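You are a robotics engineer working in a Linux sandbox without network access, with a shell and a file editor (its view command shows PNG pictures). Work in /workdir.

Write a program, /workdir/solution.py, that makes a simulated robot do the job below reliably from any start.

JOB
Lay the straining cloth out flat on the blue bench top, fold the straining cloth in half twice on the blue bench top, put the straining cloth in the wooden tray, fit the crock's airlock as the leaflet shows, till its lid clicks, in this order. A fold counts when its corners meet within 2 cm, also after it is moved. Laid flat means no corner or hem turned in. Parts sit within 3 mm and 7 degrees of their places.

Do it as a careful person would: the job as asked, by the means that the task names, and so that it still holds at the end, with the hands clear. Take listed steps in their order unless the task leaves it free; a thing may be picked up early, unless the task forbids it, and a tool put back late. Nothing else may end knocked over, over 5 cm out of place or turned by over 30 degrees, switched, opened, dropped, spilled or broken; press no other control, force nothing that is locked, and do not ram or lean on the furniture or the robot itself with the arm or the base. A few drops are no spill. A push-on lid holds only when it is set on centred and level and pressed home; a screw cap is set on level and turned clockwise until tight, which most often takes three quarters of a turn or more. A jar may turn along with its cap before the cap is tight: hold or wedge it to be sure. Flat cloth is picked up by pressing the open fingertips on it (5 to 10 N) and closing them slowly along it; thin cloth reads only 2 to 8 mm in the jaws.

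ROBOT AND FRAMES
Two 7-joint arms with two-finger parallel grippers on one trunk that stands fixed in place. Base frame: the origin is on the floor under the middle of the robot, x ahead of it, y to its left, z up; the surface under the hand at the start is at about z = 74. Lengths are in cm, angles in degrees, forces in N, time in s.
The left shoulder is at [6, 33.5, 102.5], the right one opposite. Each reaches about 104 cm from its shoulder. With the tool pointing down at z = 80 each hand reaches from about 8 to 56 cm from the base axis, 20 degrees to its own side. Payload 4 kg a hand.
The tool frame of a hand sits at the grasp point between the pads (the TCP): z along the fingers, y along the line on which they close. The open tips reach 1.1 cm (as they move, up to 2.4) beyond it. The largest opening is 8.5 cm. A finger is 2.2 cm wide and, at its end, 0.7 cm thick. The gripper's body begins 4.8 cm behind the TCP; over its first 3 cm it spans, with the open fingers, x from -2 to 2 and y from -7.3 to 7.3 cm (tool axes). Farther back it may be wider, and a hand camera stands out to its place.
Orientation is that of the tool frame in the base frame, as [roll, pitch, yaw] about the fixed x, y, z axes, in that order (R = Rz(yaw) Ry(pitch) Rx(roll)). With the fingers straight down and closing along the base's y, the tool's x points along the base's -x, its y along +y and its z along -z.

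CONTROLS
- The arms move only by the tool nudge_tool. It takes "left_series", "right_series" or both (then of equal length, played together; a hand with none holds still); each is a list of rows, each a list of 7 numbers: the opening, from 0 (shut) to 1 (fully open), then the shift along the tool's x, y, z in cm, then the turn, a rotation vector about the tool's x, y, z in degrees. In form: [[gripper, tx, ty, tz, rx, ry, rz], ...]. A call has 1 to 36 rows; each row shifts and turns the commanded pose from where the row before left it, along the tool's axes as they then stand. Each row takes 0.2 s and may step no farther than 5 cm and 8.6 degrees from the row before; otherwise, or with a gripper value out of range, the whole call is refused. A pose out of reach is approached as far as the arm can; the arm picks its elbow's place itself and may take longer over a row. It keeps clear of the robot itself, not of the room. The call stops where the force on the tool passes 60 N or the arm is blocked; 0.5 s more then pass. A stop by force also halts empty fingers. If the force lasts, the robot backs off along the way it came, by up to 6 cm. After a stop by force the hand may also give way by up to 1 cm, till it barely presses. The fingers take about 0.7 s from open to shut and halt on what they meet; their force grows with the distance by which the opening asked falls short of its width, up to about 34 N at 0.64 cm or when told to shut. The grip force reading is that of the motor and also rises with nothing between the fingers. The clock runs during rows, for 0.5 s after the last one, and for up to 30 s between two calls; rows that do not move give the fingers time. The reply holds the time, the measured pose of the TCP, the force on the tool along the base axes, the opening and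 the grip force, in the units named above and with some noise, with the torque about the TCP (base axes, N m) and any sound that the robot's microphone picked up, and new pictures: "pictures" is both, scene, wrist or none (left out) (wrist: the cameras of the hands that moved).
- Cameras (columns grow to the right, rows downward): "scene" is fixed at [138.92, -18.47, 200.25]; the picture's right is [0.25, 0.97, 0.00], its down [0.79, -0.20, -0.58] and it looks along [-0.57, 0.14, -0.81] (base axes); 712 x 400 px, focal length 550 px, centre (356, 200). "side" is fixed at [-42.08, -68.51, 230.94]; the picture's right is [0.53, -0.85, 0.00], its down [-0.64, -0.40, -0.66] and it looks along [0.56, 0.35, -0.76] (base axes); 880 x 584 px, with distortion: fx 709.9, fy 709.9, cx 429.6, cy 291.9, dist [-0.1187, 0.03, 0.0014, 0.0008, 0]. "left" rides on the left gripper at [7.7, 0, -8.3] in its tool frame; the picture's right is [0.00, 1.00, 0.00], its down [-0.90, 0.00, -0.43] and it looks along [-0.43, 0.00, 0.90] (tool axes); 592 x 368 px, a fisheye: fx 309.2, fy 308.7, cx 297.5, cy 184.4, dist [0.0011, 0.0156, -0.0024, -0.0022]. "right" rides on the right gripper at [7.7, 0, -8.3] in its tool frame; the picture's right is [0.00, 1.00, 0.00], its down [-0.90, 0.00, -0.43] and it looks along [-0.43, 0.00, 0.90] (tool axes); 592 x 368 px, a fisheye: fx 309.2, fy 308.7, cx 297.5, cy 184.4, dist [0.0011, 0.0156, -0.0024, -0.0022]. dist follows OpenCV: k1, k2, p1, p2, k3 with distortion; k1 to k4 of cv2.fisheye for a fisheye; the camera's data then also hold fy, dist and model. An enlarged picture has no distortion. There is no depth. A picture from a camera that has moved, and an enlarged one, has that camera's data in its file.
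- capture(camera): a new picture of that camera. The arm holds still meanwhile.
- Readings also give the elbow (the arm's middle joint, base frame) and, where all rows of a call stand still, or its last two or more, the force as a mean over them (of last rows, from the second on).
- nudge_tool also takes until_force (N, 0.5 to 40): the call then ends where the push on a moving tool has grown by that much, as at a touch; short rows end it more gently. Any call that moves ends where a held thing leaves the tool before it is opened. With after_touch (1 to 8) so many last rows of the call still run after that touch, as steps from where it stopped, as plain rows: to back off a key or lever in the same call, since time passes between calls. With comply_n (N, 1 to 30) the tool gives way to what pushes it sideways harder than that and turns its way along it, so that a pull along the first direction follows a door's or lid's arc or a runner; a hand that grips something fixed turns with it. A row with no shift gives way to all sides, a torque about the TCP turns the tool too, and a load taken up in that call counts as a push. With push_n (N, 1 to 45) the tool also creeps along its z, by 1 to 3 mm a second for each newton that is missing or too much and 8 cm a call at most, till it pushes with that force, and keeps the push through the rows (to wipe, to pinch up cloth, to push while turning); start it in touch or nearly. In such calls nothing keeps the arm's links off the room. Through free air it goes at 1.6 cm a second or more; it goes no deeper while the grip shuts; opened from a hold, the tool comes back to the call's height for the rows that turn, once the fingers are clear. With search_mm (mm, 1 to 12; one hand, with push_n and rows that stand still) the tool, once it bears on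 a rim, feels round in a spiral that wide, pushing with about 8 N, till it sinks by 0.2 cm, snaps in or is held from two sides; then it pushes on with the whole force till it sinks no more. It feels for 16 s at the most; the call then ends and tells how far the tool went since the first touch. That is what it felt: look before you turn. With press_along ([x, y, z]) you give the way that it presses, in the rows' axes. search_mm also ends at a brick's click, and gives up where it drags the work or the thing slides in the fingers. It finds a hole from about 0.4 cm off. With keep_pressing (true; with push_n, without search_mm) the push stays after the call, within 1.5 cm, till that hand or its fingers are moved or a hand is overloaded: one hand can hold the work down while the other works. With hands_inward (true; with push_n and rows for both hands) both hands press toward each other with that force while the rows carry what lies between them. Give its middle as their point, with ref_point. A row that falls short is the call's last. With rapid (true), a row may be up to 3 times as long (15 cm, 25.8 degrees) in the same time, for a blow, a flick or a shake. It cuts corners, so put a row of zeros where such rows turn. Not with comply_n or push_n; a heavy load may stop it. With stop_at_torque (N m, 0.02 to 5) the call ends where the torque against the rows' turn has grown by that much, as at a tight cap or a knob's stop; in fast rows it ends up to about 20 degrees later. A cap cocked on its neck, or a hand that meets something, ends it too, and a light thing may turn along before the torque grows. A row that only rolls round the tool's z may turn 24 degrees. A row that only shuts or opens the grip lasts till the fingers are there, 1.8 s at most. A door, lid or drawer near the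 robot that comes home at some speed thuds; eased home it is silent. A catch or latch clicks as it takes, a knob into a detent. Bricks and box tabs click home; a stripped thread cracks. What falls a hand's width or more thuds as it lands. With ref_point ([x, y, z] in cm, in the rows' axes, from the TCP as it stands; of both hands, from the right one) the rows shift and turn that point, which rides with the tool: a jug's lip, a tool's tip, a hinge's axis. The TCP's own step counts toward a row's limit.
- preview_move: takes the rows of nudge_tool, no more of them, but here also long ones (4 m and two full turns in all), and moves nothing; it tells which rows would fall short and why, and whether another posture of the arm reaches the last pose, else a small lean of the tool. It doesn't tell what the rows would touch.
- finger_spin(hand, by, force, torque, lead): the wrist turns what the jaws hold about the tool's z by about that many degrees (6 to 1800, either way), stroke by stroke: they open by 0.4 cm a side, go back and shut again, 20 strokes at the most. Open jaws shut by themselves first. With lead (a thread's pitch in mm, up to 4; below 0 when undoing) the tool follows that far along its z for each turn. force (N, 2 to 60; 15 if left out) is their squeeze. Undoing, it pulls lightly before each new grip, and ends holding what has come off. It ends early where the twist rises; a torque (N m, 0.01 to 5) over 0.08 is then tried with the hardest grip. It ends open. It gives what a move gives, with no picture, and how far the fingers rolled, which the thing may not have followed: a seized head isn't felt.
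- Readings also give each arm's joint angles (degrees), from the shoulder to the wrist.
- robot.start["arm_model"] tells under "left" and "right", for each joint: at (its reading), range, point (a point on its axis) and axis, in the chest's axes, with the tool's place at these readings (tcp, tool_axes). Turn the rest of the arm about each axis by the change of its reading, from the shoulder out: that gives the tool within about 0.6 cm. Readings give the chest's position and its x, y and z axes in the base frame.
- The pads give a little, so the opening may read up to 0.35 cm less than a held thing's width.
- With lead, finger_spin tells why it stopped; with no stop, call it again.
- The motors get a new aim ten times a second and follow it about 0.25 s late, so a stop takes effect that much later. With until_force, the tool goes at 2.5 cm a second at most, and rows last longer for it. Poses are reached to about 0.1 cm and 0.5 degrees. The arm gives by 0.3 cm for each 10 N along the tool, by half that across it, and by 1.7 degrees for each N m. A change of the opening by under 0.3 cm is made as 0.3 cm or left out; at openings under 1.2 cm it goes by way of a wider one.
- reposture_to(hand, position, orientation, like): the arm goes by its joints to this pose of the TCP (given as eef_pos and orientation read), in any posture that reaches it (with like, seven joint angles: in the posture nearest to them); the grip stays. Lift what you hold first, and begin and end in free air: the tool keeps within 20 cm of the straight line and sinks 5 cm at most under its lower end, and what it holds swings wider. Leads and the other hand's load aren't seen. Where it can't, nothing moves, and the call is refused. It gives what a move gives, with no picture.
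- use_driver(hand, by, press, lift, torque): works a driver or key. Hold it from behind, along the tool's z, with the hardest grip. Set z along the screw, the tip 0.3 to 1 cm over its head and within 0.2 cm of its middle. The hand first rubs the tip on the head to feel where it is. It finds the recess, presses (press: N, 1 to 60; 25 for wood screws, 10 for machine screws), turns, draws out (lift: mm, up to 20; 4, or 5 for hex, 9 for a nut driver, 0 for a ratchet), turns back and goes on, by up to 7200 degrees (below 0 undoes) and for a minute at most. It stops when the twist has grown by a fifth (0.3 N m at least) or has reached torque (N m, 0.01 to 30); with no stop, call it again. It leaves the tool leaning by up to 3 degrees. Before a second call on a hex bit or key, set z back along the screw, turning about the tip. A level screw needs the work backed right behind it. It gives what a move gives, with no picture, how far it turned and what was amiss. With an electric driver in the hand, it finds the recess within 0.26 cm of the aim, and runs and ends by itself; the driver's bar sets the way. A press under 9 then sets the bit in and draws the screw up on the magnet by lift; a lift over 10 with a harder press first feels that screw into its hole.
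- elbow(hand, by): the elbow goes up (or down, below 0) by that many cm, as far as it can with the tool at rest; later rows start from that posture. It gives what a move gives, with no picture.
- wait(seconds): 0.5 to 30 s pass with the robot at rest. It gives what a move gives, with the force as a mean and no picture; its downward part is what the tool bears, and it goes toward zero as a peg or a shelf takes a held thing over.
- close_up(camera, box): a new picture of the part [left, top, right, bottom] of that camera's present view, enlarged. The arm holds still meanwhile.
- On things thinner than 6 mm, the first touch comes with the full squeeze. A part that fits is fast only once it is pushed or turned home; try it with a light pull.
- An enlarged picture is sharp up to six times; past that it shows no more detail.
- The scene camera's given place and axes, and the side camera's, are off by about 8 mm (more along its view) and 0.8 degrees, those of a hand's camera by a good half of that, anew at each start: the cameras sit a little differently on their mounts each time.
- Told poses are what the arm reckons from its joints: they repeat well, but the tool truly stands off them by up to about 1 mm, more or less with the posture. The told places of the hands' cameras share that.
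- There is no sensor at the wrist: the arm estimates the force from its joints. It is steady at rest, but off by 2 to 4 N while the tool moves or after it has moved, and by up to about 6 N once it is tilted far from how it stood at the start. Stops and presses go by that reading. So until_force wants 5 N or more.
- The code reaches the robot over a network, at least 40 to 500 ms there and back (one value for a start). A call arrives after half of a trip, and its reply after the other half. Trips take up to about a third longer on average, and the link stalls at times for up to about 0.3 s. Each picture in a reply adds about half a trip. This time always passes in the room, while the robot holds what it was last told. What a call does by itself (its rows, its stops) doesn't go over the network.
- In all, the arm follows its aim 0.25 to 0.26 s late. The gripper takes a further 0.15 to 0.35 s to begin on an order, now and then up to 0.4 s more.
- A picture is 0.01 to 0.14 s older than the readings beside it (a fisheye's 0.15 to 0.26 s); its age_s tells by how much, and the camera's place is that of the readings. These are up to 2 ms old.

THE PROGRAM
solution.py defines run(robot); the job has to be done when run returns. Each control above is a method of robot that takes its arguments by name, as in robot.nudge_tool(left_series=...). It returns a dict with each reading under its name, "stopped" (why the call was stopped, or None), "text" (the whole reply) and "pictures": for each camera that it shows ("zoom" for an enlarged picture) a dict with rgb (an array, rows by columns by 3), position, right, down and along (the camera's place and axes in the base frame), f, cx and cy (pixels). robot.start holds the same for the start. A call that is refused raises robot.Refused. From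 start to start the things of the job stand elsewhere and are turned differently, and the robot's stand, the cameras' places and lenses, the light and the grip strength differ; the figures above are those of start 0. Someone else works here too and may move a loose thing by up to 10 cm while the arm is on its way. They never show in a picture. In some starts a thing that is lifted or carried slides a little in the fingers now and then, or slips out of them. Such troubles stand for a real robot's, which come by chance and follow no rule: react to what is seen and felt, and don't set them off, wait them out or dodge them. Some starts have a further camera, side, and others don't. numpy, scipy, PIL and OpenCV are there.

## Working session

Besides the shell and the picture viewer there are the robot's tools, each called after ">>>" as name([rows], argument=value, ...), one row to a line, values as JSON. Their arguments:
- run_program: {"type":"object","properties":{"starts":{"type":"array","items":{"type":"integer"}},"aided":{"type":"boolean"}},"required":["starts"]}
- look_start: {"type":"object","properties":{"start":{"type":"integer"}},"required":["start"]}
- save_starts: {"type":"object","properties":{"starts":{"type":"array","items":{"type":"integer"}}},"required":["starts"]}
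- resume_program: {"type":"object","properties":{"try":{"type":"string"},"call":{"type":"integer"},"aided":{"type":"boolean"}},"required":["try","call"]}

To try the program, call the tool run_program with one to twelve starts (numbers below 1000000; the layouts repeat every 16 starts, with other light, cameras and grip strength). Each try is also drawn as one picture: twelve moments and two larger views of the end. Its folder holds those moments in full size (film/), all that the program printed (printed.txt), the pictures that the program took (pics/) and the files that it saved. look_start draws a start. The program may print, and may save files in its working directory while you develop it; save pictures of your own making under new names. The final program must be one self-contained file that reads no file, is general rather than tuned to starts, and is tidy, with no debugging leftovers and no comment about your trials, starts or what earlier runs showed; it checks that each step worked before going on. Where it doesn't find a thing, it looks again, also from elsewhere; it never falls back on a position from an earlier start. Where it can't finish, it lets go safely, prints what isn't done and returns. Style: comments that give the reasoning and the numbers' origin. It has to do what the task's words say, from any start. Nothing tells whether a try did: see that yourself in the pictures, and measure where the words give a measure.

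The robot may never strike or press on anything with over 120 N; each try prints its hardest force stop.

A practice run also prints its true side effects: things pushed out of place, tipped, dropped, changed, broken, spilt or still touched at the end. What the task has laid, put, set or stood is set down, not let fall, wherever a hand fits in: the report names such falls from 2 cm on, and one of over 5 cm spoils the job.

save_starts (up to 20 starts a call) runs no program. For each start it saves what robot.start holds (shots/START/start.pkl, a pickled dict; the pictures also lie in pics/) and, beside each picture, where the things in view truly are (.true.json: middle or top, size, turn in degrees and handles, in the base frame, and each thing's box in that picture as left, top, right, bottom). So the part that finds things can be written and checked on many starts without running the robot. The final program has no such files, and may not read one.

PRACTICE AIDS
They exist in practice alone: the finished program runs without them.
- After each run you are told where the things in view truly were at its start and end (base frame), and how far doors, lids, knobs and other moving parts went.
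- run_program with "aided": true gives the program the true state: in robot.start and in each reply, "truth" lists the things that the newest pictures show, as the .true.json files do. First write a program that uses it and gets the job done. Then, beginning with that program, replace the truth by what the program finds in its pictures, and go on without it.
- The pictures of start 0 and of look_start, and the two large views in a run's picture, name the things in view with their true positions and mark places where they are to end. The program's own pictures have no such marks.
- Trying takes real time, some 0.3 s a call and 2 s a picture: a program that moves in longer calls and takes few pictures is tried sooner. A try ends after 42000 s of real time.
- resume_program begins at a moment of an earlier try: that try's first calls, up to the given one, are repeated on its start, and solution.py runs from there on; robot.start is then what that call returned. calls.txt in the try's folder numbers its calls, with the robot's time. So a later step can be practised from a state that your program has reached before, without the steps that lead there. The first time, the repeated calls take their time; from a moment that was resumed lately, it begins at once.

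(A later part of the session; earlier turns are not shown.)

```bash
cd /workdir; ls; wc -l src/*; cat mk.sh; cat dev/x17.py; cat dev/wrap.py
```

```text
__pycache__
chk.py
cm.py
dev
dv.py
e1.py
e2.py
e3.py
e4.py
ed.py
ikfit.py
kin.py
lg.sh
log.txt
mk.sh
mock.py
mock2.py
mont.py
pics
r.sh
runs
shots
show.py
sl.py
solution.py
src
src_015
src_016
src_017
st.py
start0
sum7.py
t1.py
t10.py
t11.py
t12.py
t13.py
t14.py
t15.py
t16.py
t17.py
t18.py
t19.py
t2.py
t20.py
t21.py
t22.py
t23.py
t24.py
t25.py
t26.py
t3.py
t4.py
t5.py
t6.py
t7.py
t8.py
t9.py
v
   233 src/a_geom.py
   160 src/b_arms.py
   197 src/c_see.py
   144 src/d_find.py
    44 src/e_circle.py
   145 src/f_cloth_see.py
   142 src/g_site.py
   559 src/h_cloth.py
   369 src/i_airlock.py
    46 src/j_run.py
  2039 total
#!/bin/bash
# mk.sh dev [extra.py] | final
cd /workdir
if [ "$1" = final ]; then cat src/*.py | grep -v '#DEV$' > solution.py; else cat src/*.py dev/wrap.py $2 > solution.py; fi
python3 -m py_compile solution.py && wc -l solution.py; awk 'length>120{print FILENAME": "FNR}' src/*.py

CLOTH_CAP, CAP = 640, 830


# ================================================================= development wrapper
import pickle, traceback, sys as _sys, time as _time, builtins as _b
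np.set_printoptions(precision=2, suppress=True, linewidth=220)
_LOG = open('log.txt', 'w'); _REC = []; _P = None
def print(*a, **k):
    _b.print(*a, file=_LOG, **k); _LOG.flush()
def _where():
    f = _sys._getframe(2); names = []
    while f and f.f_code.co_name != 'run':
        if f.f_code.co_name not in ('play', 'go', 'go_warily', 'aim', 'call', '<lambda>', '_run'): names.append(f.f_code.co_name)
        f = f.f_back
    return '<'.join(names[:3])
class Proxy:
    def __init__(s, robot):
        s.r, s.start, s.Refused, s.n, s.T, s.t = robot, robot.start, robot.Refused, 0, {}, 0
        s.truth(robot.start); s.last = robot.start
    def truth(s, r):
        s.now = {t['name'] + ('_top' if 'top' in t else ''): t for t in r.pop('truth', [])}; s.T.update(s.now)
    def __getattr__(s, name):
        def call(**k):
            s.n += 1; w = _where()
            if name == 'close_up' and 'see_cloth' in w and s.last['time'] > CLOTH_CAP: raise TimeoutError('cloth cap')
            if s.last['time'] > CAP: raise TimeoutError('cap')
            try: r = getattr(s.r, name)(**k)
            except s.r.Refused as e:
                print('  #%d %s %s REFUSED %s' % (s.n, name, w, str(e)[:300])); raise
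            if r.get('pictures'):
                s.truth(r); _REC.append(dict(n=s.n, where=w, pictures=r['pictures'], truth=s.now, pose={h: (s.last[h + '_eef_pos'], s.last[h + '_orientation'], s.last[h + '_finger_gap']) for h in HANDS}))
                pickle.dump(_REC[-1], open('rec%03d.pkl' % s.n, 'wb')); _REC.pop()
                print('  #%d %s %s' % (s.n, name, w))
            elif 'left_eef_pos' in r:
                s.last = r; hs = [h for h in HANDS if h + '_series' in k or k.get('hand') == h]
                extra = [l[:230] for l in r['text'].split('\n') if l and not l.startswith(('left_', 'right_', 'time', 'chest', 'left joints', 'right joints', 'stops so far'))]
                print('  #%d t%.1f %s' % (s.n, r['time'], w), *['%s p%s F%s g%.2f/%d J%s' % (h[0], np.round(r[h + '_eef_pos'], 1).tolist(), np.round(r[h + '_contact_force']).astype(int).tolist(), r[h + '_finger_gap'], r[h + '_gripper_force'], np.round(r[h + '_joint angles']).astype(int).tolist()) for h in hs], *extra, sep=' | ')
            return r
        return call
def _cloth():
    t = _P.now.get('straining cloth')
    return 'TRUE %s top %s open %s' % (t['own_corners'], t['top_z'], t['lies_open']) if t else 'no truth'
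def peek(tag):
    if not PEEK: return
    cam = 'side' if 'side' in _P.start['pictures'] else 'scene'
    t = _P.T.get('straining cloth'); d = _P.start['pictures'][cam]; box = None
    if t and tag in ('down', 'half', 'free', 'hung', 'pinned', 'faced'):
        c = np.mean([_P.last[h + '_eef_pos'] for h in HANDS], 0) + ((5, 0, -4) if tag in ('faced', 'hung') else (-7, 0, -2))
        r = distance(*[_P.last[h + '_eef_pos'] for h in HANDS]) / 2 + 11
        q = (c - d['position']) @ np.c_[d['right'], d['down'], d['along']]; u = np.array([d['cx'], d['cy']]) + d['f'] * q[:2] / q[2]; w = d['f'] * r / q[2]
        size = np.array(d['rgb'].shape[1::-1]); lo = np.clip(u - w, 0, size - 40); box = np.r_[lo, np.clip(u + w, lo + 40, size)].astype(int).tolist()
    if box: _P.close_up(camera=cam, box=box)
    else: _P.capture(camera=cam)
    print('PEEK', tag, _cloth())
def wrists(tag):
    if not PEEK or _sys._getframe(2).f_code.co_name == 'face_pass': return
    for h in HANDS: _P.capture(camera=h)
    print('WRIST', tag, _cloth())
def note(cloth, outline):
    print('SEEN', cloth and 'open %.2f' % cloth.open, outline and 'angle %.1f size %s gaps %s sides %s spill %.1f corners %s' % (outline.angle, outline.size, outline.gaps.round(1), (sides_of(outline) - np.tile(outline.size[::-1], 2)).round(1), outline.spill, outline.corners.round(1).tolist()), '\n    ', _cloth())
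    if cloth is not None and _P.n:
        P = cloth.plan; im = P.rgb.copy(); px = lambda p: tuple(((p - P.origin) * P.density).astype(int)[::-1].tolist())
        for p in cloth.rim[::4]: cv2.circle(im, px(p), 1, (0, 0, 0), -1)
        for k in range(4 if outline else 0): cv2.line(im, px(outline.corners[k]), px(outline.corners[k - 1]), (0, 255, 0), 1)
        cv2.imwrite('c%03d.jpg' % _P.n, im[::-1, ::-1, ::-1])
def note_round(guess, circle, free):
    near = sorted((t for t in _P.now.values() if 'foot_top_z' in t), key=lambda t: distance(np.r_[t['centre'][:2], t['foot_top_z'][1]], guess))[:1]
    print('ROUND guess', np.array(guess), 'got', circle.centre, 'axis', circle.axis, '%.2f' % circle.support, free and ('free', free.centre, round(float(free.support), 2)), [(t['name'], t['centre'], t['foot_top_z'], t['tilt']) for t in near])
_run, _cloth_job = run, put_cloth_away
def put_cloth_away(site, to_do):
    try:
        if DO_CLOTH: _cloth_job(site, to_do)
    except Exception:
        print('CLOTH FAILED', traceback.format_exc())
    print('CLOTH END', _P.last['time'], to_do, _P.T.get('straining cloth'))
def run(robot):
    global _P
    _P = Proxy(robot)
    try: _run(_P)
    except Exception: print('CRASH', traceback.format_exc())
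    print('END', _P.last['time'])
PEEK = DO_CLOTH = True

CLOTH_CAP, CAP = 700, 900
```

```bash
cd /workdir; cat src/h_cloth.py
```

```text
# -------------------------------------------------------------------------------------- handling the cloth

# A pinch from above crumples what it takes, so it serves only to open the heap. For the rest the cloth is slid
# over the bench's edge and taken by its faces, the fingers pointing along that edge.
PINCH = 5.0                             # opening that gathers enough cloth to hold
BEFORE_EDGE = FINGER_HALF + 0.3         # from the bench's edge to the middle of the fingers
LOW_DIP, HIGH_DIP = 22, 58              # of the fingers: beside the bench, and with the hand's body over it
TOE = 7                                 # keeps the hand's body clear of the bench's edge
LAYER = 0.2                             # the cloth's thickness
MISS = 2.0                              # from the task
ROLLED = -162                           # the held edge turned over, as far as the last joint allows

Pinch = namedtuple('Pinch', 'cost xy azimuth way inward')

# A grip by the faces: how far the cloth overhangs, how far the fingertips reach in from its side, how much each
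# hand then gives in (shutting draws the cloth taut), the opening, and how high over the bench the fingers meet.
Grip = namedtuple('Grip', 'overhang bite slack opening height')
SINGLE = Grip(2.0, 2.5, 0.4, 6.5, 0.2)  # most of a finger's width; more than that droops and gets creased
DOUBLE = Grip(2.0, 2.5, 0.6, 6.5, 0.3)
PACKET = Grip(2.7, 3.2, 0.6, 7.5, 0.5)  # deeper, for layers that lie up to 1.5 cm back, and wider, for the bend
BEND = 1.7                              # height of a fold's round bend


def face_approach(hand, xy, opening):
    """From above to beside the cloth. Tipping over far from the body leads the wrist round its limits."""
    x, y = xy
    s = SIDE[hand]
    return [dipped(hand, lambda dip: tip_at(tip, sideways(hand, dip, 0, toe), opening), dip) for tip, dip, toe in (
        ((58, y + 14 * s, 99), 48, 0), ((55, y + 4 * s, 96), 27, 0), ((max(46, x + 6), y + 4 * s, 93), LOW_DIP, 0),
        ((max(38, x + 2), y + 3.5 * s, TOP + 14), LOW_DIP, -2), ((x - 1.3, y + 3 * s, TOP + 8), LOW_DIP, -4),
        ((x - 1.3, y + 3 * s, TOP + 3), LOW_DIP, 2), ((x - 1, y + 3 * s, TOP - 0.4), LOW_DIP, TOE))]


def face_closing(hand, xy, grip):
    """In over the corner and shut. The hand gives way meanwhile, so the lower fingertip rises straight up."""
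    R, dip = sideways(hand, LOW_DIP, 0, TOE), math.radians(LOW_DIP)
    gaps = [grip.opening * k for k in (1, 0.8, 0.62, 0.45, 0.28, 0.14, 0)]

    def place(gap):
        inward = gap / 2 * math.sin(dip) + (TIP - tip_length(gap)) * math.cos(dip)
        return np.r_[xy + inward * unit(R[:2, 2]), TOP + grip.height - 0.09 * gap]

    # The fingers follow an order about a row later than the arm.
    return ([tip_at(place(gaps[0]), R, gaps[0], 4)]
            + [tip_at(place(was), R, gap) for was, gap in zip(gaps, gaps[1:] + [0])] + [Way(rows=2)])


def face_hold(hand, xy, height, dip, roll, toe=0):
    tip = np.r_[xy, TOP + height]
    return dipped(hand, lambda dip: above(xy, height, within_reach(hand, tip, sideways(hand, dip, roll, toe), AHEAD)),
                  dip)


def face_release(hand, way, gap=2.0):
    """Open with the lower finger staying where it is, and draw that finger out from under the cloth."""
    opened, out = way.p + way.R[:, 1] * np.sign(way.R[2, 1]) * gap / 2, LEFT * SIDE[hand]
    return [Way(opened + out * aside + UP * up, way.R, gap, rows)
            for aside, up, rows in ((0, 0, 3), (0, 0, 2), (2.5, 0.9, 4), (3.2, 4, 1))]


def fold_ways(hand, start, end, last=0.5):
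    """An arch a little inside the half circle, so the cloth is never taut; the hand rolls over with the edge."""
    arch = [(-0.96, 0.22), (-0.7, 0.56), (-0.35, 0.82), (0, 0.93), (0.35, 0.82), (0.7, 0.52), (0.92, 0.25), (1, 0.1)]
    ways = [face_hold(hand, start + (end - start) * (1 + along) / 2, max(last, height * distance(start, end) / 2),
                      np.interp(k, [0.4, 0.9], [LOW_DIP, HIGH_DIP]), max(ROLLED, -198 * k), TOE * (1 - 2 * k))
            for k, (along, height) in zip(np.arange(1, 9) / 8, arch)]
    return ways + [above(end, last, ways[-1].R)]


def draw_places(depth=LENGTH):
    """Drawing the cloth up over the bench's edge strokes it out. x from that edge and height of the grips, in two
    stages: hanging free and lowered in front of the bench, then drawn in until the tail lies 1 cm inside the edge.
    """
    return [(-3.2, 39), (-3.2, 14)], [(3, 4.5), (20, 4), (depth - 0.2, 4), (depth + 0.8, 2.5), (depth + 0.8, 0.4)]


def pinch_choices(hand, cloth, target, closing, posts, turn=0.0):
    """Ways to pinch as near to target as both fingers land on cloth, if possible along closing; best first.

    turn is how far the cloth will be turned afterward.
    """
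    spots, choices = target + grid(7, 0.35), []
    for azimuth in range(-90, 91, 15):
        wide, along = heading(azimuth), heading(azimuth + 90)
        feet = np.array([s * (PINCH / 2 + 0.6) * along + k * wide for s in (1, 0, -1) for k in (-0.7, 0.7)])
        off = distance(spots, target) + 20 * (1 - cloth.plan.at(cloth.mask, spots[:, None] + feet).min(1))
        xy = spots[off.argmin()]
        for lean in (-15, 0, 15, 25, 35, 45):
            way = touching(xy, 0, downward(azimuth, lean), PINCH)
            cost = (off.min() + 2.5 * abs(wide @ closing) + 0.02 * abs(lean - 10) + 0.004 * abs(azimuth + turn)
                    + 3 * strain(hand, way) + 2 * max(0, 1.5 - clearance(way, posts)))
            choices.append(Pinch(cost, xy, azimuth, way, along * np.sign(along @ (cloth.centre - xy))))
    return sorted(choices, key=lambda choice: choice.cost)[:30]


def pinch_pair(cloth, targets, posts):
    """Cost and pinches of the best way to take hold at two targets, each a place and a direction of closing."""
    turn = wrap(90 - angle_of(targets[0][0] - targets[1][0]))
    lefts, rights = (pinch_choices(hand, cloth, *target, posts, turn) for hand, target in zip(HANDS, targets))
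    best, right_arms = (np.inf, None), [arm_balls('right', right.way) for right in rights]
    for left in lefts:
        left_arm = arm_balls('left', left.way)
        for right, right_arm in zip(rights, right_arms):
            if left.cost + right.cost < best[0]:
                room = arms_apart(left_arm, right_arm)
                cost = left.cost + right.cost + 2 * max(0, 4 - room)
                if room > 1.5 and cost < best[0]:
                    best = (cost, {'left': left, 'right': right})
    return best


class ClothWork:
    """Laying flat, folding and putting away, all done in one lane of the bench."""

    def __init__(self, site):
        self.site, self.arms, self.edge = site, site.arms, site.bench.edge
        self.lane = None
        self.choose_lane(LENGTH, WIDTH)

    def choose_lane(self, depth, width):
        """y of the lane: as far left, for the left arm's reach, as leaves that hand room by the small things."""
        middle, posts = (self.site.bench.left + self.site.bench.right) / 2, posts_of(self.site.things)

        def room(lane):
            start = np.array([self.edge - BEFORE_EDGE, lane + width / 2 - SINGLE.bite + 1])
            draw = [face_hold('left', start + (depth + 2.2 - x, 0), 0.4, HIGH_DIP, ROLLED, -TOE)
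                    for x in (0, 3.5, 9, 15, 21, 27)]
            ways = (face_approach('left', start, SINGLE.opening) + fold_ways('left', start, start + (depth - 1.2, 0))
                    + draw + face_release('left', draw[0]) + face_release('left', draw[1]))
            return min(1.5, min(clearance(way, posts) for way in ways))

        # Farther right, the other hand would meet the tray at the far end of a cloth that lies lengthwise.
        self.lane = max(middle - np.arange(13, 21 if depth == LENGTH else 24), key=room)

    def both(self, ways, hands=HANDS):
        return {hand: ways(hand) for hand in hands}

    def down(self, hands):
        return unit(np.mean([-self.arms.R[hand][2] for hand in hands], 0)).tolist()

    def holders(self):
        return [hand for hand in HANDS if self.arms.opening[hand] == 0 and self.arms.gap(hand) > 0.05]

    def check_hold(self):
        if len(self.holders()) < 2:
            raise Trouble('a hand does not hold the cloth')

    def width(self):
        return distance(self.arms.tip('left'), self.arms.tip('right'))

    # ---- sliding

    def slide(self, spots, pivot, target, turn):
        """Press the cloth with shut fingers at two spots, and move it so that pivot goes to target."""
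        arms = self.arms

        def pose(hand, k, height, dip):
            xy = pivot + (target - pivot) * k + spun(spots[hand] - pivot, turn * k)
            R = turned(UP, turn * (k - 0.5)) @ sideways(hand, dip)
            return touching(xy, height, within_reach(hand, np.r_[xy, TOP + height], R))

        dip = max((80, 70, 60),
                  key=lambda dip: min(4, arms_apart(*(arm_balls(hand, pose(hand, 1, 0, dip)) for hand in HANDS))))
        arms.go(self.both(lambda hand: [arms.raised(hand, 95)] + [pose(hand, 0, z, dip) for z in (20, 3)]))
        arms.play(self.both(lambda hand: [pose(hand, 0, 0.7, dip)]), 1.1)
        steps = np.linspace(0, 1, int(abs(turn) / 5) + 2)[1:]
        # The force reading is off by up to 4 N, and with less than 3 N the fingers slip on the cloth.
        stopped = arms.play(self.both(lambda hand: [Way(rows=8)] + [pose(hand, k, 0.7, dip) for k in steps] + [Way()]),
                            1.5, push_n=8, press_along=self.down(HANDS))
        apart = unit(arms.p['left'] - arms.p['right'])
        arms.play(self.both(lambda hand: [arms.shifted(hand, 1.5 * UP),
                                          arms.shifted(hand, 6 * UP + 2 * SIDE[hand] * apart)]))
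        self.site.cloth_y += target[1] - pivot[1]
        peek('slid')  #DEV
        if stopped:
            raise Trouble('sliding the cloth was stopped')

    def quarter_turn(self, outline):
        """Turn the folded cloth to the left.

        Each hand presses near the side that goes ahead, so nothing buckles. On the small packet the hands would
        cross that way, but it is stiff enough to be pressed by its other diagonal.
        """
        middle, (depth, width) = outline.corners.mean(0), outline.size
        self.choose_lane(width, depth)
        spot = spun((5 - depth / 2, width / 2 - 5) if width > 25 else (5, 5), outline.angle)
        self.slide(self.both(lambda hand: middle + SIDE[hand] * spot), middle,
                   np.array([self.edge + 3 + width / 2, self.lane]), 90 - outline.angle)
        return self.see(outline.size[::-1])

    def slide_near_side(self, outline, x):
        """Bring the near side to x, square and into the lane, each hand leading with the side that goes ahead."""
        left, right = outline.corners[:2]
        near, angle = (left + right) / 2, angle_of(left - right) - 90 if outline.size[1] > 23 else outline.angle
        spots = {}
        for hand, corner, gap in zip(HANDS, outline.corners, outline.gaps[::-1]):
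            along = 6.5 if corner[0] > x - 0.9 else max(6.5, outline.size[0] - gap - 6.5)
            spots[hand] = corner + spun((along, -4.5 * SIDE[hand]), angle)
        self.slide(spots, near, np.array([x, np.clip(near[1], self.lane - 2, self.lane)]), -angle)

    def see(self, size):
        """The outline of the cloth, which has to be a rectangle of this size."""
        cloth = self.site.see_cloth()
        outline = cloth.outline([size])
        note(cloth, outline)  #DEV
        if outline.spill > 3 or outline.gaps[2:].max() > 3:
            raise Trouble('the cloth has lost its shape')
        return outline

    def see_front(self, size):
        cloth = self.site.see_cloth()
        note(cloth, cloth.front(size[0]))  #DEV
        return cloth.front(size[0])

    def at_edge(self, outline, overhang, see):
        """Slide the cloth so that it overhangs. Returns the outline there.

        What overhangs droops out of sight, so the amount has to come from the slide, which is good to 3 mm, and
        that has to begin with the near side wholly on the bench.
        """
        self.choose_lane(*outline.size)
        for _ in range(6):
            x = outline.corners[:2, 0]
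            on_bench = x.min() > self.edge + 0.3
            self.slide_near_side(outline, self.edge - overhang if on_bench else x.mean() + 4.5)
            outline = see(outline.size)
            over = self.edge - outline.corners[:2, 0]
            if on_bench and over.min() > -0.1 and over.max() < overhang + 1.3:
                return outline
        raise Trouble("the cloth would not slide to the bench's edge")

    def turn_back(self, outline, k):
        """A pinch can leave a corner creased over. One hand holds the cloth down and the other strokes it back."""
        arms, corner = self.arms, outline.corners[k]
        hand, other = HANDS if k in (0, 3) else HANDS[::-1]
        inward = unit(outline.corners[k - 1] - corner) + unit(outline.corners[k - 3] - corner)

        def pose(hand, inside, height):
            xy = corner + inside * inward
            return touching(xy, height, within_reach(hand, np.r_[xy, TOP + height], sideways(hand, 70)))

        arms.go({each: [arms.raised(each, 95), pose(each, inside, 20), pose(each, inside, 3)]
                 for each, inside in ((hand, 3.3), (other, 15))})
        arms.play({other: [pose(other, 15, 0.7)]}, 1.1)
        arms.play({other: [Way(rows=8)]}, push_n=7, press_along=self.down([other]), keep_pressing=True)
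        peek('pinned')  #DEV
        arms.play({hand: [pose(hand, 3.3, LAYER + 0.15), pose(hand, -0.5, LAYER), pose(hand, -1, 3)]}, 0.7)
        arms.play(self.both(lambda each: [arms.shifted(each, 1.5 * UP), arms.shifted(each, 7 * UP)]))

    # ---- taking hold and letting go

    def take_corners(self, outline, grip, see, meanwhile=None):
        """Take the near corners by their faces. Returns the outline at that time and where the fingertips belong."""
        arms = self.arms
        for _ in range(3):
            outline = self.at_edge(outline, grip.overhang, see)
            if meanwhile:
                meanwhile()
            tips = {hand: np.array([self.edge - BEFORE_EDGE, corner[1] - grip.bite * SIDE[hand]])
                    for hand, corner in zip(HANDS, outline.corners)}
            approach = self.both(lambda hand: face_approach(hand, tips[hand], grip.opening))
            arms.go(self.both(lambda hand: [arms.raised(hand, 98), approach[hand][0]]), 4.8, 1.5)
            arms.lift_elbow('right', 25)
            arms.lift_elbow('left', 8)
            arms.go_warily(self.both(lambda hand: approach[hand][1:5]), 4.5)
            arms.go(self.both(lambda hand: approach[hand][5:]), 4.5, 0.35)
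            wrists('beside')  #DEV
            stopped = arms.play(self.both(lambda hand: face_closing(hand, tips[hand], grip)), 1.5)
            if not stopped:
                arms.squeeze(HANDS)
            wrists('faced'); peek('faced')  #DEV
            if not stopped and len(self.holders()) == 2:
< truncated lines 273-292 >
...10 * UP + 2 * SIDE[hand] * LEFT
            return [eased(hand, tip_at(tip, within_reach(hand, tip, held[hand].R)))]

        arms.play(self.both(clear))
        arms.rest()

    def pinch(self, pinches):
        """Press with 7 N and shut slowly, the inner finger staying put, so that only the rim is drawn in."""
        arms = self.arms

        def pose(hand, height, attempt=0):
            return touching(pinches[hand].xy + 0.7 * attempt * pinches[hand].inward, height, pinches[hand].way.R, PINCH)

        def high(hand):
            xy = pinches[hand].xy
            return above(xy, 22, within_reach(hand, np.r_[xy, TOP + 22], pinches[hand].way.R), PINCH)

        def stroke(hand):
            inward, fingers = np.r_[pinches[hand].inward, 0], arms.R[hand][:, 2]
            return [Way(rows=4)] + [
                arms.shifted(hand, inward * (PINCH - gap) / 2 - fingers * (tip_length(gap) - tip_length(PINCH)), gap)
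                for gap in np.linspace(PINCH, 0, 9)[1:]] + [Way(rows=2)]

        empty = list(pinches)
        arms.go(self.both(lambda hand: [arms.raised(hand, 98), high(hand), pose(hand, 10)], empty))
        for attempt in range(3):
            arms.play(self.both(lambda hand: [pose(hand, 2.5, attempt)], empty), 3)
            arms.play(self.both(lambda hand: [pose(hand, 0.45, attempt)], empty), 1.1)
            arms.play(self.both(stroke, empty), push_n=7 + attempt, press_along=self.down(empty))
            arms.play(self.both(lambda hand: [arms.shifted(hand, 0.25 * UP)], empty))
            arms.squeeze(empty)
            empty = [hand for hand in empty if arms.gap(hand) < 0.18]       # two layers read 0.24 or more
            if not empty:
                return
            arms.play(self.both(lambda hand: [Way(gap=3), arms.shifted(hand, 2 * UP, PINCH)], empty))
        self.let_go(pinches)
        raise Trouble('the pinch took no cloth')

    def let_go(self, hands):
        """Open outward, so that the inner finger doesn't push the cloth, and rise."""
        arms = self.arms
        arms.play(self.both(lambda hand: [arms.shifted(hand, 1.7 * SIDE[hand] * LEFT + z * UP, 3.4, rows)
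                                          for z, rows in ((0, 3), (0, 1), (2, 2), (6, 1))], hands))

    def carried(self, hand, x, height, width, azimuth=0.0):
        xy = np.array([self.edge + x, self.lane + SIDE[hand] * width / 2])
        R = sideways(hand, 80, -SIDE[hand] * azimuth)
        return above(xy, height, within_reach(hand, np.r_[xy, TOP + height], R))

    def lay_down(self):
        """Lift whatever is held clear, and lay it down along the lane. This also gives a heap a new shape."""
        arms, hands = self.arms, self.holders()
        idle = [hand for hand in HANDS if hand not in hands]
        if idle:
            arms.play(self.both(lambda hand: [Way(gap=3.4), arms.shifted(hand, 4 * SIDE[hand] * LEFT + 3 * UP)], idle))
            arms.rest(idle)
        if hands:
            width = min(self.width(), 24) if len(hands) == 2 else 8
            x = min(14, np.mean([arms.tip(hand)[0] for hand in hands]) - self.edge)
            before_tray = self.site.tray.centre[1] > self.lane - 15
            for stage in ([(x, 46)], [(8, 46), (8, 3)] if before_tray else [(14, 46), (22, 20), (32, 3)]):
                arms.play(self.both(lambda hand: [self.carried(hand, *place, width) for place in stage], hands), 3)
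            self.let_go(hands)
            self.site.cloth_y = self.lane
            arms.rest()

    # ---- laying flat

    def pinch_pass(self, pinches):
        """Pinch with both hands, stretch the cloth between them and draw it over the edge."""
        arms = self.arms
        self.choose_lane(LENGTH, WIDTH)
        self.pinch(pinches)
        left, right = (pinches[hand].xy for hand in HANDS)
        width, x = np.clip(self.width(), 10, 24), (left[0] + right[0]) / 2 - self.edge
        turn = wrap(90 - angle_of(left - right))

        def pose(hand, x, height):
            untwisted = pinches[hand].azimuth + turn        # more than a quarter turn from there rolls the side in
            return self.carried(hand, x, height, width, np.clip(0, untwisted - 90, untwisted + 90))

        arms.go(self.both(lambda hand: [arms.shifted(hand, 5 * UP), pose(hand, x / 2 + 5, 24), pose(hand, 10, 39)]),
                4, 0.8)
        self.check_hold()
        apart = LEFT * (33 - width) / 2
        arms.play(self.both(lambda hand: [arms.shifted(hand, SIDE[hand] * apart)]), 0.5, until_force=6)
        width = self.width() - 0.8
        arms.squeeze(HANDS)
        self.check_hold()
        peek('taut')  #DEV
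        for stage, step in zip(draw_places(), (3.5, 2.5)):
            arms.go(self.both(lambda hand: [pose(hand, *place) for place in stage]), step, 1)
            self.check_hold()
        self.let_go(HANDS)
        self.site.cloth_y = self.lane

    def draw_by_faces(self, tips, lane, hang, draw):
        """Lift what is held by its faces, hang it in front of the bench and draw it in, as draw_places tells."""
        arms, half = self.arms, (tips['left'][1] - tips['right'][1]) / 2

        def pose(hand, x, height, dip, roll):
            y = np.interp(height, [22, 39], [lane, max(lane, -20)])         # high up, the right wrist needs that
            return face_hold(hand, np.array([self.edge + x, y + half * SIDE[hand]]), height, dip, roll, -TOE)

        lift = [(0, 7, LOW_DIP, -20), (1, 14, 24, -45), (2, 22, 26, -70), (-1, 31, 28, -90)]
        arms.go_warily(self.both(lambda hand: [pose(hand, *place) for place in lift if place[1] <= hang[0][1]]), 2.5)
        self.check_hold()
        arms.go_warily(self.both(lambda hand: [pose(hand, *place, 30, -90) for place in hang]), 3.5)
        self.check_hold()
        peek('hung')  #DEV
        arms.go(self.both(lambda hand: [pose(hand, *place, HIGH_DIP, ROLLED) for place in draw]), 2.5, 1)
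        self.check_hold()

    def face_pass(self, front):
        """Take the near corners by their faces and draw the cloth over the edge."""
        tips = self.take_corners(front, SINGLE._replace(slack=0.2), self.see_front)[1]
        self.draw_by_faces(tips, self.lane, *draw_places(front.size[0]))
        self.let_go_of_faces()

    def reshuffle(self, cloth):
        """Lift the cloth by the point that sticks out most, which is likely to be a corner."""
        target = cloth.rim[distance(cloth.rim, cloth.centre).argmax()]
        best = self.both(lambda hand: pinch_choices(hand, cloth, target, unit(target - cloth.centre),
                                                    self.site.posts())[0])
        hand = min(HANDS, key=lambda hand: best[hand].cost)
        self.arms.rest()
        self.pinch({hand: best[hand]})
        self.arms.play({hand: [self.arms.shifted(hand, 5 * UP)]})
        self.lay_down()

    def best_side(self, cloth, outline, tried):
        """The side that is most nearly all there, and pinches at its ends. The far one was held last: least likely."""
        posts, options = self.site.posts(), []
        if outline is None:                             # too crumpled to show its shape, but stripes mark the hems
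            ends = cloth.hem_ends()
            if ends:
                options.append((*pinch_pair(cloth, [(end, across(run)) for end, run in ends], posts), 'hem'))
        else:
            for side, ends in {'near': [0, 1], 'right': [1, 2], 'left': [3, 0], 'far': [3, 2]}.items():
                cost, pinches = pinch_pair(cloth, [(outline.tips[k], unit(outline.corners[k] - cloth.centre))
                                                   for k in ends], posts)
                missing = distance(*outline.corners[ends]) - distance(*outline.tips[ends])
                cost = missing + 0.2 * outline.gaps[ends].sum() + cost / 3 + 3 * tried.count(side) + 4 * (side == 'far')
                options.append((cost, pinches, side))
        print('SIDES', [(side, round(float(cost), 1)) for cost, _, side in options])  #DEV
        _, pinches, side = min(options, key=lambda option: option[0], default=(0, None, None))
        return side, pinches

    def lay_flat(self):
        """Returns the outline once all four corners show and every side has its length.

        A pass straightens the side that hangs down, but not one beside it that is turned in. Pinches keep turning
        sides in, so the faces are taken whenever the near side is straight, even if that holds such a flap fast:
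        the next pass, by another side, then lets it hang.
        """
        best, moves, since = 0, [], 0                   # since counts the moves when the cloth last got more open
        for _ in range(20):
            cloth = self.site.see_cloth()
            outline = cloth.outline(WHOLE) if cloth.open >= 0.45 else None
            note(cloth, outline)  #DEV
            if cloth.open > best + 0.03:
                best, since = cloth.open, len(moves)
            # Clean corners read within 0.5 cm of the rectangle's, turned ones 1.2 or more. Between lie those
            # that keep a curl, and these have to do once stroking hasn't taken it out.
            allowed = min(1.1, 0.8 + 0.1 * moves.count('stroke'))
            spread = outline and outline.spill < 2 and max(np.tile(outline.size[::-1], 2) - sides_of(outline)) < 1.3
            if spread and outline.gaps.max() <= allowed:
                return outline
            front = cloth.front(outline.size[0]) if cloth.open > 0.55 else None
            print('FRONT', front and (front.angle, front.size, front.gaps), moves)  #DEV
            repeats = 3 if front and front.size[1] > outline.size[1] - 2 else 1
            try:
                if len(moves) - since > 6:
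                    best = 0
                    self.reshuffle(cloth)
                elif spread and outline.gaps.max() < 2.2 and moves[-1:] == ['faces']:
                    moves.append('stroke')
                    for k in np.flatnonzero(outline.gaps > allowed):
                        self.turn_back(outline, k)
                elif (front and front.gaps[:2].max() < 1.7 and front.size[1] > 23
                      and moves[-repeats:] != ['faces'] * repeats):
                    moves.append('faces')
                    self.face_pass(front)
                else:
                    side, pinches = self.best_side(cloth, outline, moves[since:])
                    moves.append(side)
                    if pinches:
                        self.pinch_pass(pinches)
                    else:
                        self.reshuffle(cloth)
            except Trouble as trouble:
                print('Laying the cloth flat:', trouble)
                self.lay_down()
        raise Trouble('the cloth would not lie flat')

    # ---- folding and putting away

    def fold(self, outline, grip):
        """Fold the near side onto the far one. Returns the new outline."""
        arms, second = self.arms, grip is DOUBLE
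        outline, tips = self.take_corners(outline, grip, self.see)
        far, forward = dict(zip(HANDS, outline.corners[:1:-1])), heading(outline.angle)
        # What lies beyond the fingers, and the length that the raised edge gives back as it settles.
        short = grip.overhang - BEFORE_EDGE + (0.7 if second else 0.5)

        def ways(hand):
            if second and hand == 'right':              # all four corners meet on the left; here lie the bends
                width = distance(*tips.values())
                return fold_ways(hand, tips[hand], far['left'] - short * forward
                                 - (grip.bite + grip.slack + width) * across(forward), BEND + 0.1)
            return fold_ways(hand, tips[hand], far[hand] - short * forward
                             - (grip.bite + grip.slack) * SIDE[hand] * across(forward), grip.height * 2 + 0.1)

        arms.go_warily(self.both(lambda hand: ways(hand)[:4]), 2.5)
        self.check_hold()
        arms.go(self.both(lambda hand: ways(hand)[4:5]), 2, 0.7); wrists('arch4')  #DEV
        arms.go(self.both(lambda hand: ways(hand)[4:6]), 2, 0.7)
        # Taking hold may have drawn the far corners in by 2 cm. From here each hand's camera sees its own.
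        counting = ['left'] if second else HANDS
        for hand in counting:
            far[hand] = corner_near(self.site.eyes.whole(hand), far[hand], -forward, -SIDE[hand] * across(forward))
            print('FAR', hand, far[hand], 'was', outline.corners[3 - HANDS.index(hand)], _cloth())  #DEV
        arms.go(self.both(lambda hand: ways(hand)[6:]), 2, 0.7)
        self.check_hold()
        self.let_go_of_faces(bend=second)
        folded = self.see(outline.size * (0.5, 1))
        # Corners that miss each other by d make the whole wider by d, or deeper by half of it; the bend takes 1 cm.
        # One that goes too far also shows as such.
        misses = sides_of(folded) * (1, 2, 1, 2) + (0, 1, 0, 1) - np.tile(outline.size[::-1], 2)
        if second:
            misses = [sides_of(folded)[2] - sides_of(outline)[2], misses[3]]
        beyond = [distance(corner, far[hand]) for hand, corner in zip(counting, folded.corners[:1:-1])]
        print('MISSES', np.array(misses), np.array(beyond))  #DEV
        if max(*misses, *beyond) > MISS:
            raise Trouble('the corners of the fold do not meet')
        return folded

    def fold_twice(self, outline):
        return self.fold(self.quarter_turn(self.fold(outline, SINGLE)), DOUBLE)

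    def put_in_tray(self, packet):
        """Turn the packet so that the left hand can hold its four corners together, and draw it in over the wall."""
        site, packet = self.site, self.quarter_turn(packet)
        depth = packet.size[0]
        behind = self.edge - PACKET.overhang + depth + 2.5 + TRAY_SIDE / 2
        tips = self.take_corners(packet, PACKET, self.see_front, lambda: site.move_tray((behind, self.lane), 0))[1]
        (x, y), floor, wall = site.tray.centre - (self.edge, 0), TRAY_FLOOR - TOP, TRAY_TOP - TOP
        end = x + depth / 2 - (PACKET.overhang - BEFORE_EDGE)
        self.draw_by_faces(tips, y, [(-3.2, 22), (-3.2, 13)],
                           [(3, wall + 2), (x - 7, wall + 2), (end - 1, wall), (end, 2.5), (end, floor + 0.5)])
        self.let_go_of_faces(bend=True)
        self.check_in_tray(packet.size)

    def check_in_tray(self, size):
        self.site.see_tray()
        tray = self.site.tray
        picture = self.site.eyes.enlarged('right', np.r_[tray.centre, TRAY_FLOOR], 16)
        plan = Plan(picture, tray.centre, 16, TRAY_FLOOR + 0.6)
        mask = cloth_mask(plan, abs(spun(plan.points - tray.centre, -tray.angle)).max(2) < TRAY_SIDE / 2)
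        cloth = None if mask is None else Cloth(plan, mask)
        outline = cloth and cloth.outline([size])
        note(cloth, outline)  #DEV
        if not outline or outline.spill > 2.5 or outline.gaps.max() > 2.5:
            if cloth:
                self.reshuffle(cloth)                   # this puts it back on the bench
            raise Trouble('the cloth does not lie folded in the tray')
```

```bash
cd /workdir; cat src/j_run.py
```

```text
# -------------------------------------------------------------------------------------------------- the job

def put_cloth_away(site, to_do):
    """The tray stands where the cloth has to be spread, so it waits in the back corner and is then put back."""
    home, work = site.tray, ClothWork(site)
    corner = (site.bench.edge + 55, site.bench.right + 12.8)
    print('lane', work.lane, 'bench', site.bench, site.tray, site.things)  #DEV
    try:
        for _ in range(3):
            try:
                site.move_tray(corner, 0, site.heap.rim)
                to_do.update(CLOTH_STEPS)
                flat = work.lay_flat()
                to_do.discard(CLOTH_STEPS[0])
                packet = work.fold_twice(flat)
                to_do.discard(CLOTH_STEPS[1])
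                work.put_in_tray(packet)
                to_do.discard(CLOTH_STEPS[2])
                return
            except Trouble as trouble:
                print('Starting over with the cloth:', trouble)
                work.lay_down()
        raise Trouble('three goes at the cloth failed')
    finally:
        site.move_tray(home.centre, home.angle)


CLOTH_STEPS = ['lay the cloth flat', 'fold it twice', 'put it in the tray']
AIRLOCK_STEPS = {name: 'fit the ' + name for name in PARTS}


def run(robot):
    site, steps = Site(robot), CLOTH_STEPS + list(AIRLOCK_STEPS.values())
    to_do = set(steps)
    try:
        site.survey()
        put_cloth_away(site, to_do)
        site.arms.rest()
        airlock = Airlock(site)
        for name, step in AIRLOCK_STEPS.items():
            airlock.fit(name)
            to_do.discard(step)
        print('Done.')
    except (Trouble, robot.Refused) as trouble:
        print('Stopped: %s. Not done: %s.' % (trouble, ', '.join(step for step in steps if step in to_do)))
    site.arms.play({hand: [site.arms.raised(hand, 104), Arms.REST[hand]] for hand in HANDS})
```

```bash
cd /workdir; sed -n 268,296p src/h_cloth.py; cat src/a_geom.py
```

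```text
            stopped = arms.play(self.both(lambda hand: face_closing(hand, tips[hand], grip)), 1.5)
            if not stopped:
                arms.squeeze(HANDS)
            wrists('faced'); peek('faced')  #DEV
            if not stopped and len(self.holders()) == 2:
                return outline, self.both(lambda hand: tips[hand] - (0, grip.slack * SIDE[hand]))
            print('The fingers missed a corner.')
            arms.play(self.both(lambda hand: [Way(gap=grip.opening)] + approach[hand][::-1]), 3)
            outline = see(outline.size)
        raise Trouble('the corners could not be taken')

    def let_go_of_faces(self, bend=False):
        """Where the right hand holds a bend, that springs open and clings: it goes first, while the left holds on."""
        arms = self.arms
        held = self.both(lambda hand: Way(arms.p[hand], arms.R[hand]))
        peek('down')  #DEV
        if bend:
            arms.play({'right': face_release('right', held['right'], 2 * BEND)})
            peek('half')  #DEV
        arms.play(self.both(lambda hand: face_release(hand, held[hand]), ['left'] if bend else HANDS))
        peek('free')  #DEV
        self.site.cloth_y = (arms.tip('left')[1] + arms.tip('right')[1]) / 2

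        def clear(hand):
            tip = arms.tip(hand) + 10 * UP + 2 * SIDE[hand] * LEFT
            return [eased(hand, tip_at(tip, within_reach(hand, tip, held[hand].R)))]

        arms.play(self.both(clear))
        arms.rest()
"""Lay the straining cloth flat, fold it twice, put it in the tray, then fit the crock's airlock.

Everything is found with the two hand cameras. Lengths are in cm, angles in degrees, forces in N, all in the
base frame. "Near" and "far" are as the robot sees them.
"""
import math
from collections import namedtuple

import cv2
import numpy as np
from scipy import ndimage as ndi
from scipy.cluster.hierarchy import fcluster, linkage
from scipy.optimize import least_squares, minimize
from scipy.spatial.transform import Rotation as Rot

HANDS = ('left', 'right')
SIDE = {'left': 1, 'right': -1}
AHEAD, LEFT, UP = np.eye(3)

# From the robot's description.
TOP = 74.0                              # the bench top
OPEN = 8.5                              # largest opening
TIP = 2.4                               # shut fingertips beyond the tool point
FINGER_HALF, FINGER_THICK = 1.1, 0.7
CAMERA = np.array([7.7, 0, -8.3])       # hand camera in the tool frame
CAMERA_TILT = 25.5                      # its axis against the fingers
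# From the arm model: the wrist lies 31 cm behind the tool point, and the elbow's range keeps it between 24 and
# 73.5 cm from the shoulder. A few cm are kept in hand at either end.
WRIST, NEAREST, FARTHEST = 31.0, 29.0, 69.0
UPPER_ARM, FOREARM = 42.0, 31.4


class Trouble(Exception):
    """A step did not do what it should."""


# ------------------------------------------------------------------------------------------------ geometry

def unit(v):
    v = np.asarray(v, float)
    return v / (np.linalg.norm(v) + 1e-9)


def distance(a, b):
    return np.linalg.norm(np.asarray(a) - np.asarray(b), axis=-1)


def heading(angle):
    return np.array([math.cos(math.radians(angle)), math.sin(math.radians(angle))])


def angle_of(v):
    return math.degrees(math.atan2(v[1], v[0]))


def wrap(angle, period=360):
    return (angle + period / 2) % period - period / 2


def across(v):
    """v turned a quarter to the left."""
    return np.array([-v[1], v[0]])


def turned(axis, angle):
    return Rot.from_rotvec(unit(axis) * angle, degrees=True).as_matrix()


def spun(points, angle):
    return np.asarray(points) @ turned(UP, angle)[:2, :2].T


def angle_between(R0, R1):
    return math.degrees(Rot.from_matrix(R0.T @ R1).magnitude())


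def grid(reach, step):
    """Offsets that fill a square."""
    line = np.arange(-reach, reach + step / 2, step)
    return np.stack(np.meshgrid(line, line), -1).reshape(-1, 2)


# ---------------------------------------------------------------------------------------------- hand poses

# A waypoint: tool point, tool axes, opening and least number of rows. None keeps what there is.
Way = namedtuple('Way', 'p R gap rows', defaults=(None, None, None, 1))


def shoulder(hand):
    return np.array([6, 33.5 * SIDE[hand], 102.5])


def downward(azimuth=0.0, lean=0.0):
    """Fingers down, the camera toward the azimuth, and the fingers leaning that way too."""
    return turned(UP, azimuth) @ turned(LEFT, -lean) @ np.diag([1.0, -1, -1])


def sideways(hand, dip, roll=0.0, toe=0.0):
    """Fingers toward the other hand, dip below level and toe toward the far side.

    At roll 0 the pads face up and down and the camera is on the far side; rolling to -180 takes it round
    underneath, the way that the edge of a cloth turns as it is folded away from the robot.
    """
    s = SIDE[hand]
    return turned(UP, s * toe) @ turned(AHEAD, s * (dip - 90)) @ downward(-s * roll)


def swing_and_roll(hand, R):
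    """R as a swing of the fingers from straight down and a roll about them, which follows the last joint."""
    axis = np.cross(-UP, R[:, 2])
    swing = unit(axis) * math.degrees(math.atan2(np.linalg.norm(axis), -R[2, 2]))
    azimuth = angle_of(Rot.from_rotvec(-swing, degrees=True).apply(R[:, 0]))
    return np.r_[swing, wrap(-SIDE[hand] * azimuth + 22) - 22]


def from_swing_and_roll(hand, turn):
    return Rot.from_rotvec(turn[:3], degrees=True).as_matrix() @ downward(-SIDE[hand] * turn[3])


def tip_length(gap):
    """The fingers move on a linkage: 2.4 cm beyond the tool point when shut, 1.1 when open."""
    return np.interp(gap, [0, 2.6, 4.24, 6.45, OPEN], [TIP, 2.38, 2.22, 1.79, 1.09])


def tip_at(tip, R, gap=None, rows=1):
    """The waypoint at which the fingers, when shut, end at tip."""
    return Way(np.asarray(tip, float) - TIP * R[:, 2], R, gap, rows)


def above(xy, height, R, gap=0.0):
    """The waypoint with the middle of the fingertips over xy and their lowest edge so high over the bench."""
    lowest = FINGER_HALF * abs(R[2, 0]) + (gap / 2 + FINGER_THICK) * abs(R[2, 1])
    return Way(np.r_[xy, TOP + height + lowest] - tip_length(gap) * R[:, 2], R, gap)


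def touching(xy, height, R, gap=0.0):
    """As above, but with that end of leaning fingertips over xy which touches first."""
    return above(xy + R[:2, 0] * FINGER_HALF * np.clip(R[2, 0] / 0.1, -1, 1), height, R, gap)


def arm_at(hand, way):
    """From the shoulder to the wrist, and how far the upper arm leans from upright with the elbow at its highest."""
    reach = way.p - WRIST * way.R[:, 2] - shoulder(hand)
    span = np.linalg.norm(reach)
    return reach, math.acos(reach[2] / span) - math.acos(min(1, (UPPER_ARM ** 2 + span ** 2 - FOREARM ** 2)
                                                             / (2 * UPPER_ARM * span)))


def elbow_at(hand, way):
    """From the shoulder to the elbow at its highest, and from there to the wrist."""
    reach, lean = arm_at(hand, way)
    upper = UPPER_ARM * (unit(reach * (1, 1, 0)) * math.sin(lean) + UP * math.cos(lean))
    return upper, reach - upper


def strain(hand, way):
    """By about how many cm the arm would have to stretch or fold too far, or bring the wrist in too near.

    The upper arm has to lean forward by 8 degrees: where it stands upright, the shoulder's joints line up and swing.
    """
    reach, lean = arm_at(hand, way)
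    span = np.linalg.norm(reach)
    return max(0.0, span - FARTHEST, NEAREST - span, (math.radians(8) - lean) * UPPER_ARM)


def wrist_at(hand, way):
    """How far the wrist is bent and rolled. Its limits are 117 and 175 degrees."""
    x, y, z = unit(elbow_at(hand, way)[1]) @ way.R
    return math.degrees(math.acos(z)), abs(angle_of((x, y)))


def cramp(hand, way):
    """By how many degrees the wrist comes too near to its limits, or to being straight, where it flips."""
    bend, roll = wrist_at(hand, way)
    return max(0, bend - 100, 18 - bend) + max(0, roll - 140) * min(1, bend / 40)


def dipped(hand, pose, dip):
    """pose(dip), or with the fingers as much steeper as the wrist needs."""
    return min((pose(dip + more) for more in range(0, 31, 3)), key=lambda way: max(110, wrist_at(hand, way)[0]))


def eased(hand, way):
    """The waypoint, moved level toward the shoulder or away from it as far as the arm needs."""
    inward = unit((shoulder(hand) - way.p + WRIST * way.R[:, 2]) * (1, 1, 0))
    return min((way._replace(p=way.p + inward * k) for k in sorted(range(-10, 25), key=abs)),
               key=lambda each: strain(hand, each))


def within_reach(hand, tip, R, toward=None):
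    """R, with the fingers leaned away from the shoulder, or in a given direction, as little as reaches tip."""
    axis = np.cross(np.asarray(tip) - shoulder(hand) if toward is None else toward, UP)
    for lean in range(0, 57, 2):
        leaned = turned(axis, lean) @ R
        if distance(tip - (TIP + WRIST) * leaned[:, 2], shoulder(hand)) < FARTHEST:
            break
    return leaned


def hand_balls(way):
    """Centres and radii of balls that cover fingers, linkage, body, wrist and cameras."""
    gap = way.gap or 0.0
    tip = tip_length(gap)
    finger = [(gap / 2 + 0.3, tip - 0.8, 1.1), (gap / 2 + 0.6, tip - 2.5, 1.3), (gap / 2 + 1.3, tip - 4.5, 1.7),
              (3.6 + gap * 0.2, -5.0, 2.0), (3.6 + gap * 0.2, -7.0, 2.1)]
    balls = np.array([(0, s * y, z, r) for s in (1, -1) for y, z, r in finger]
                     + [(0, 0, -9, 4.0), (0, 0, -13, 4.5), (0, 0, -18, 4.7), (0, 0, -24, 4.7), (0, 0, -30, 5.0),
                        (8.2, 0, -9.0, 2.6), (5.5, 2.5, -15.5, 2.6), (5.5, -2.5, -15.5, 2.6)])
    return way.p + balls[:, :3] @ way.R.T, balls[:, 3]


def clearance(way, posts):
    """Least gap between a hand and upright cylinders (x, y, radius, top)."""
    centres, radii = hand_balls(way)
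    least = 99.0
    for x, y, radius, top in posts:
        beside, over = distance(centres[:, :2], (x, y)) - radius, centres[:, 2] - top
        gaps = np.where((beside > 0) & (over > 0), np.hypot(beside, over), np.maximum(beside, over))
        least = min(least, (gaps - radii).min())
    return least


def arm_balls(hand, way):
    """Those of the hand, and more along the arm: 5 cm, and the 1.5 cm by which the robot keeps clear of itself."""
    (centres, radii), (upper, fore), steps = hand_balls(way), elbow_at(hand, way), np.linspace(0.2, 1, 6)[:, None]
    return np.r_[centres, shoulder(hand) + np.r_[upper * steps, upper + fore * steps[:-1]]], np.r_[radii, [6.5] * 11]


def arms_apart(left, right):
    """Least gap between the arms, each given by its balls."""
    return (distance(left[0][:, None], right[0][None]) - left[1][:, None] - right[1][None]).min()
```

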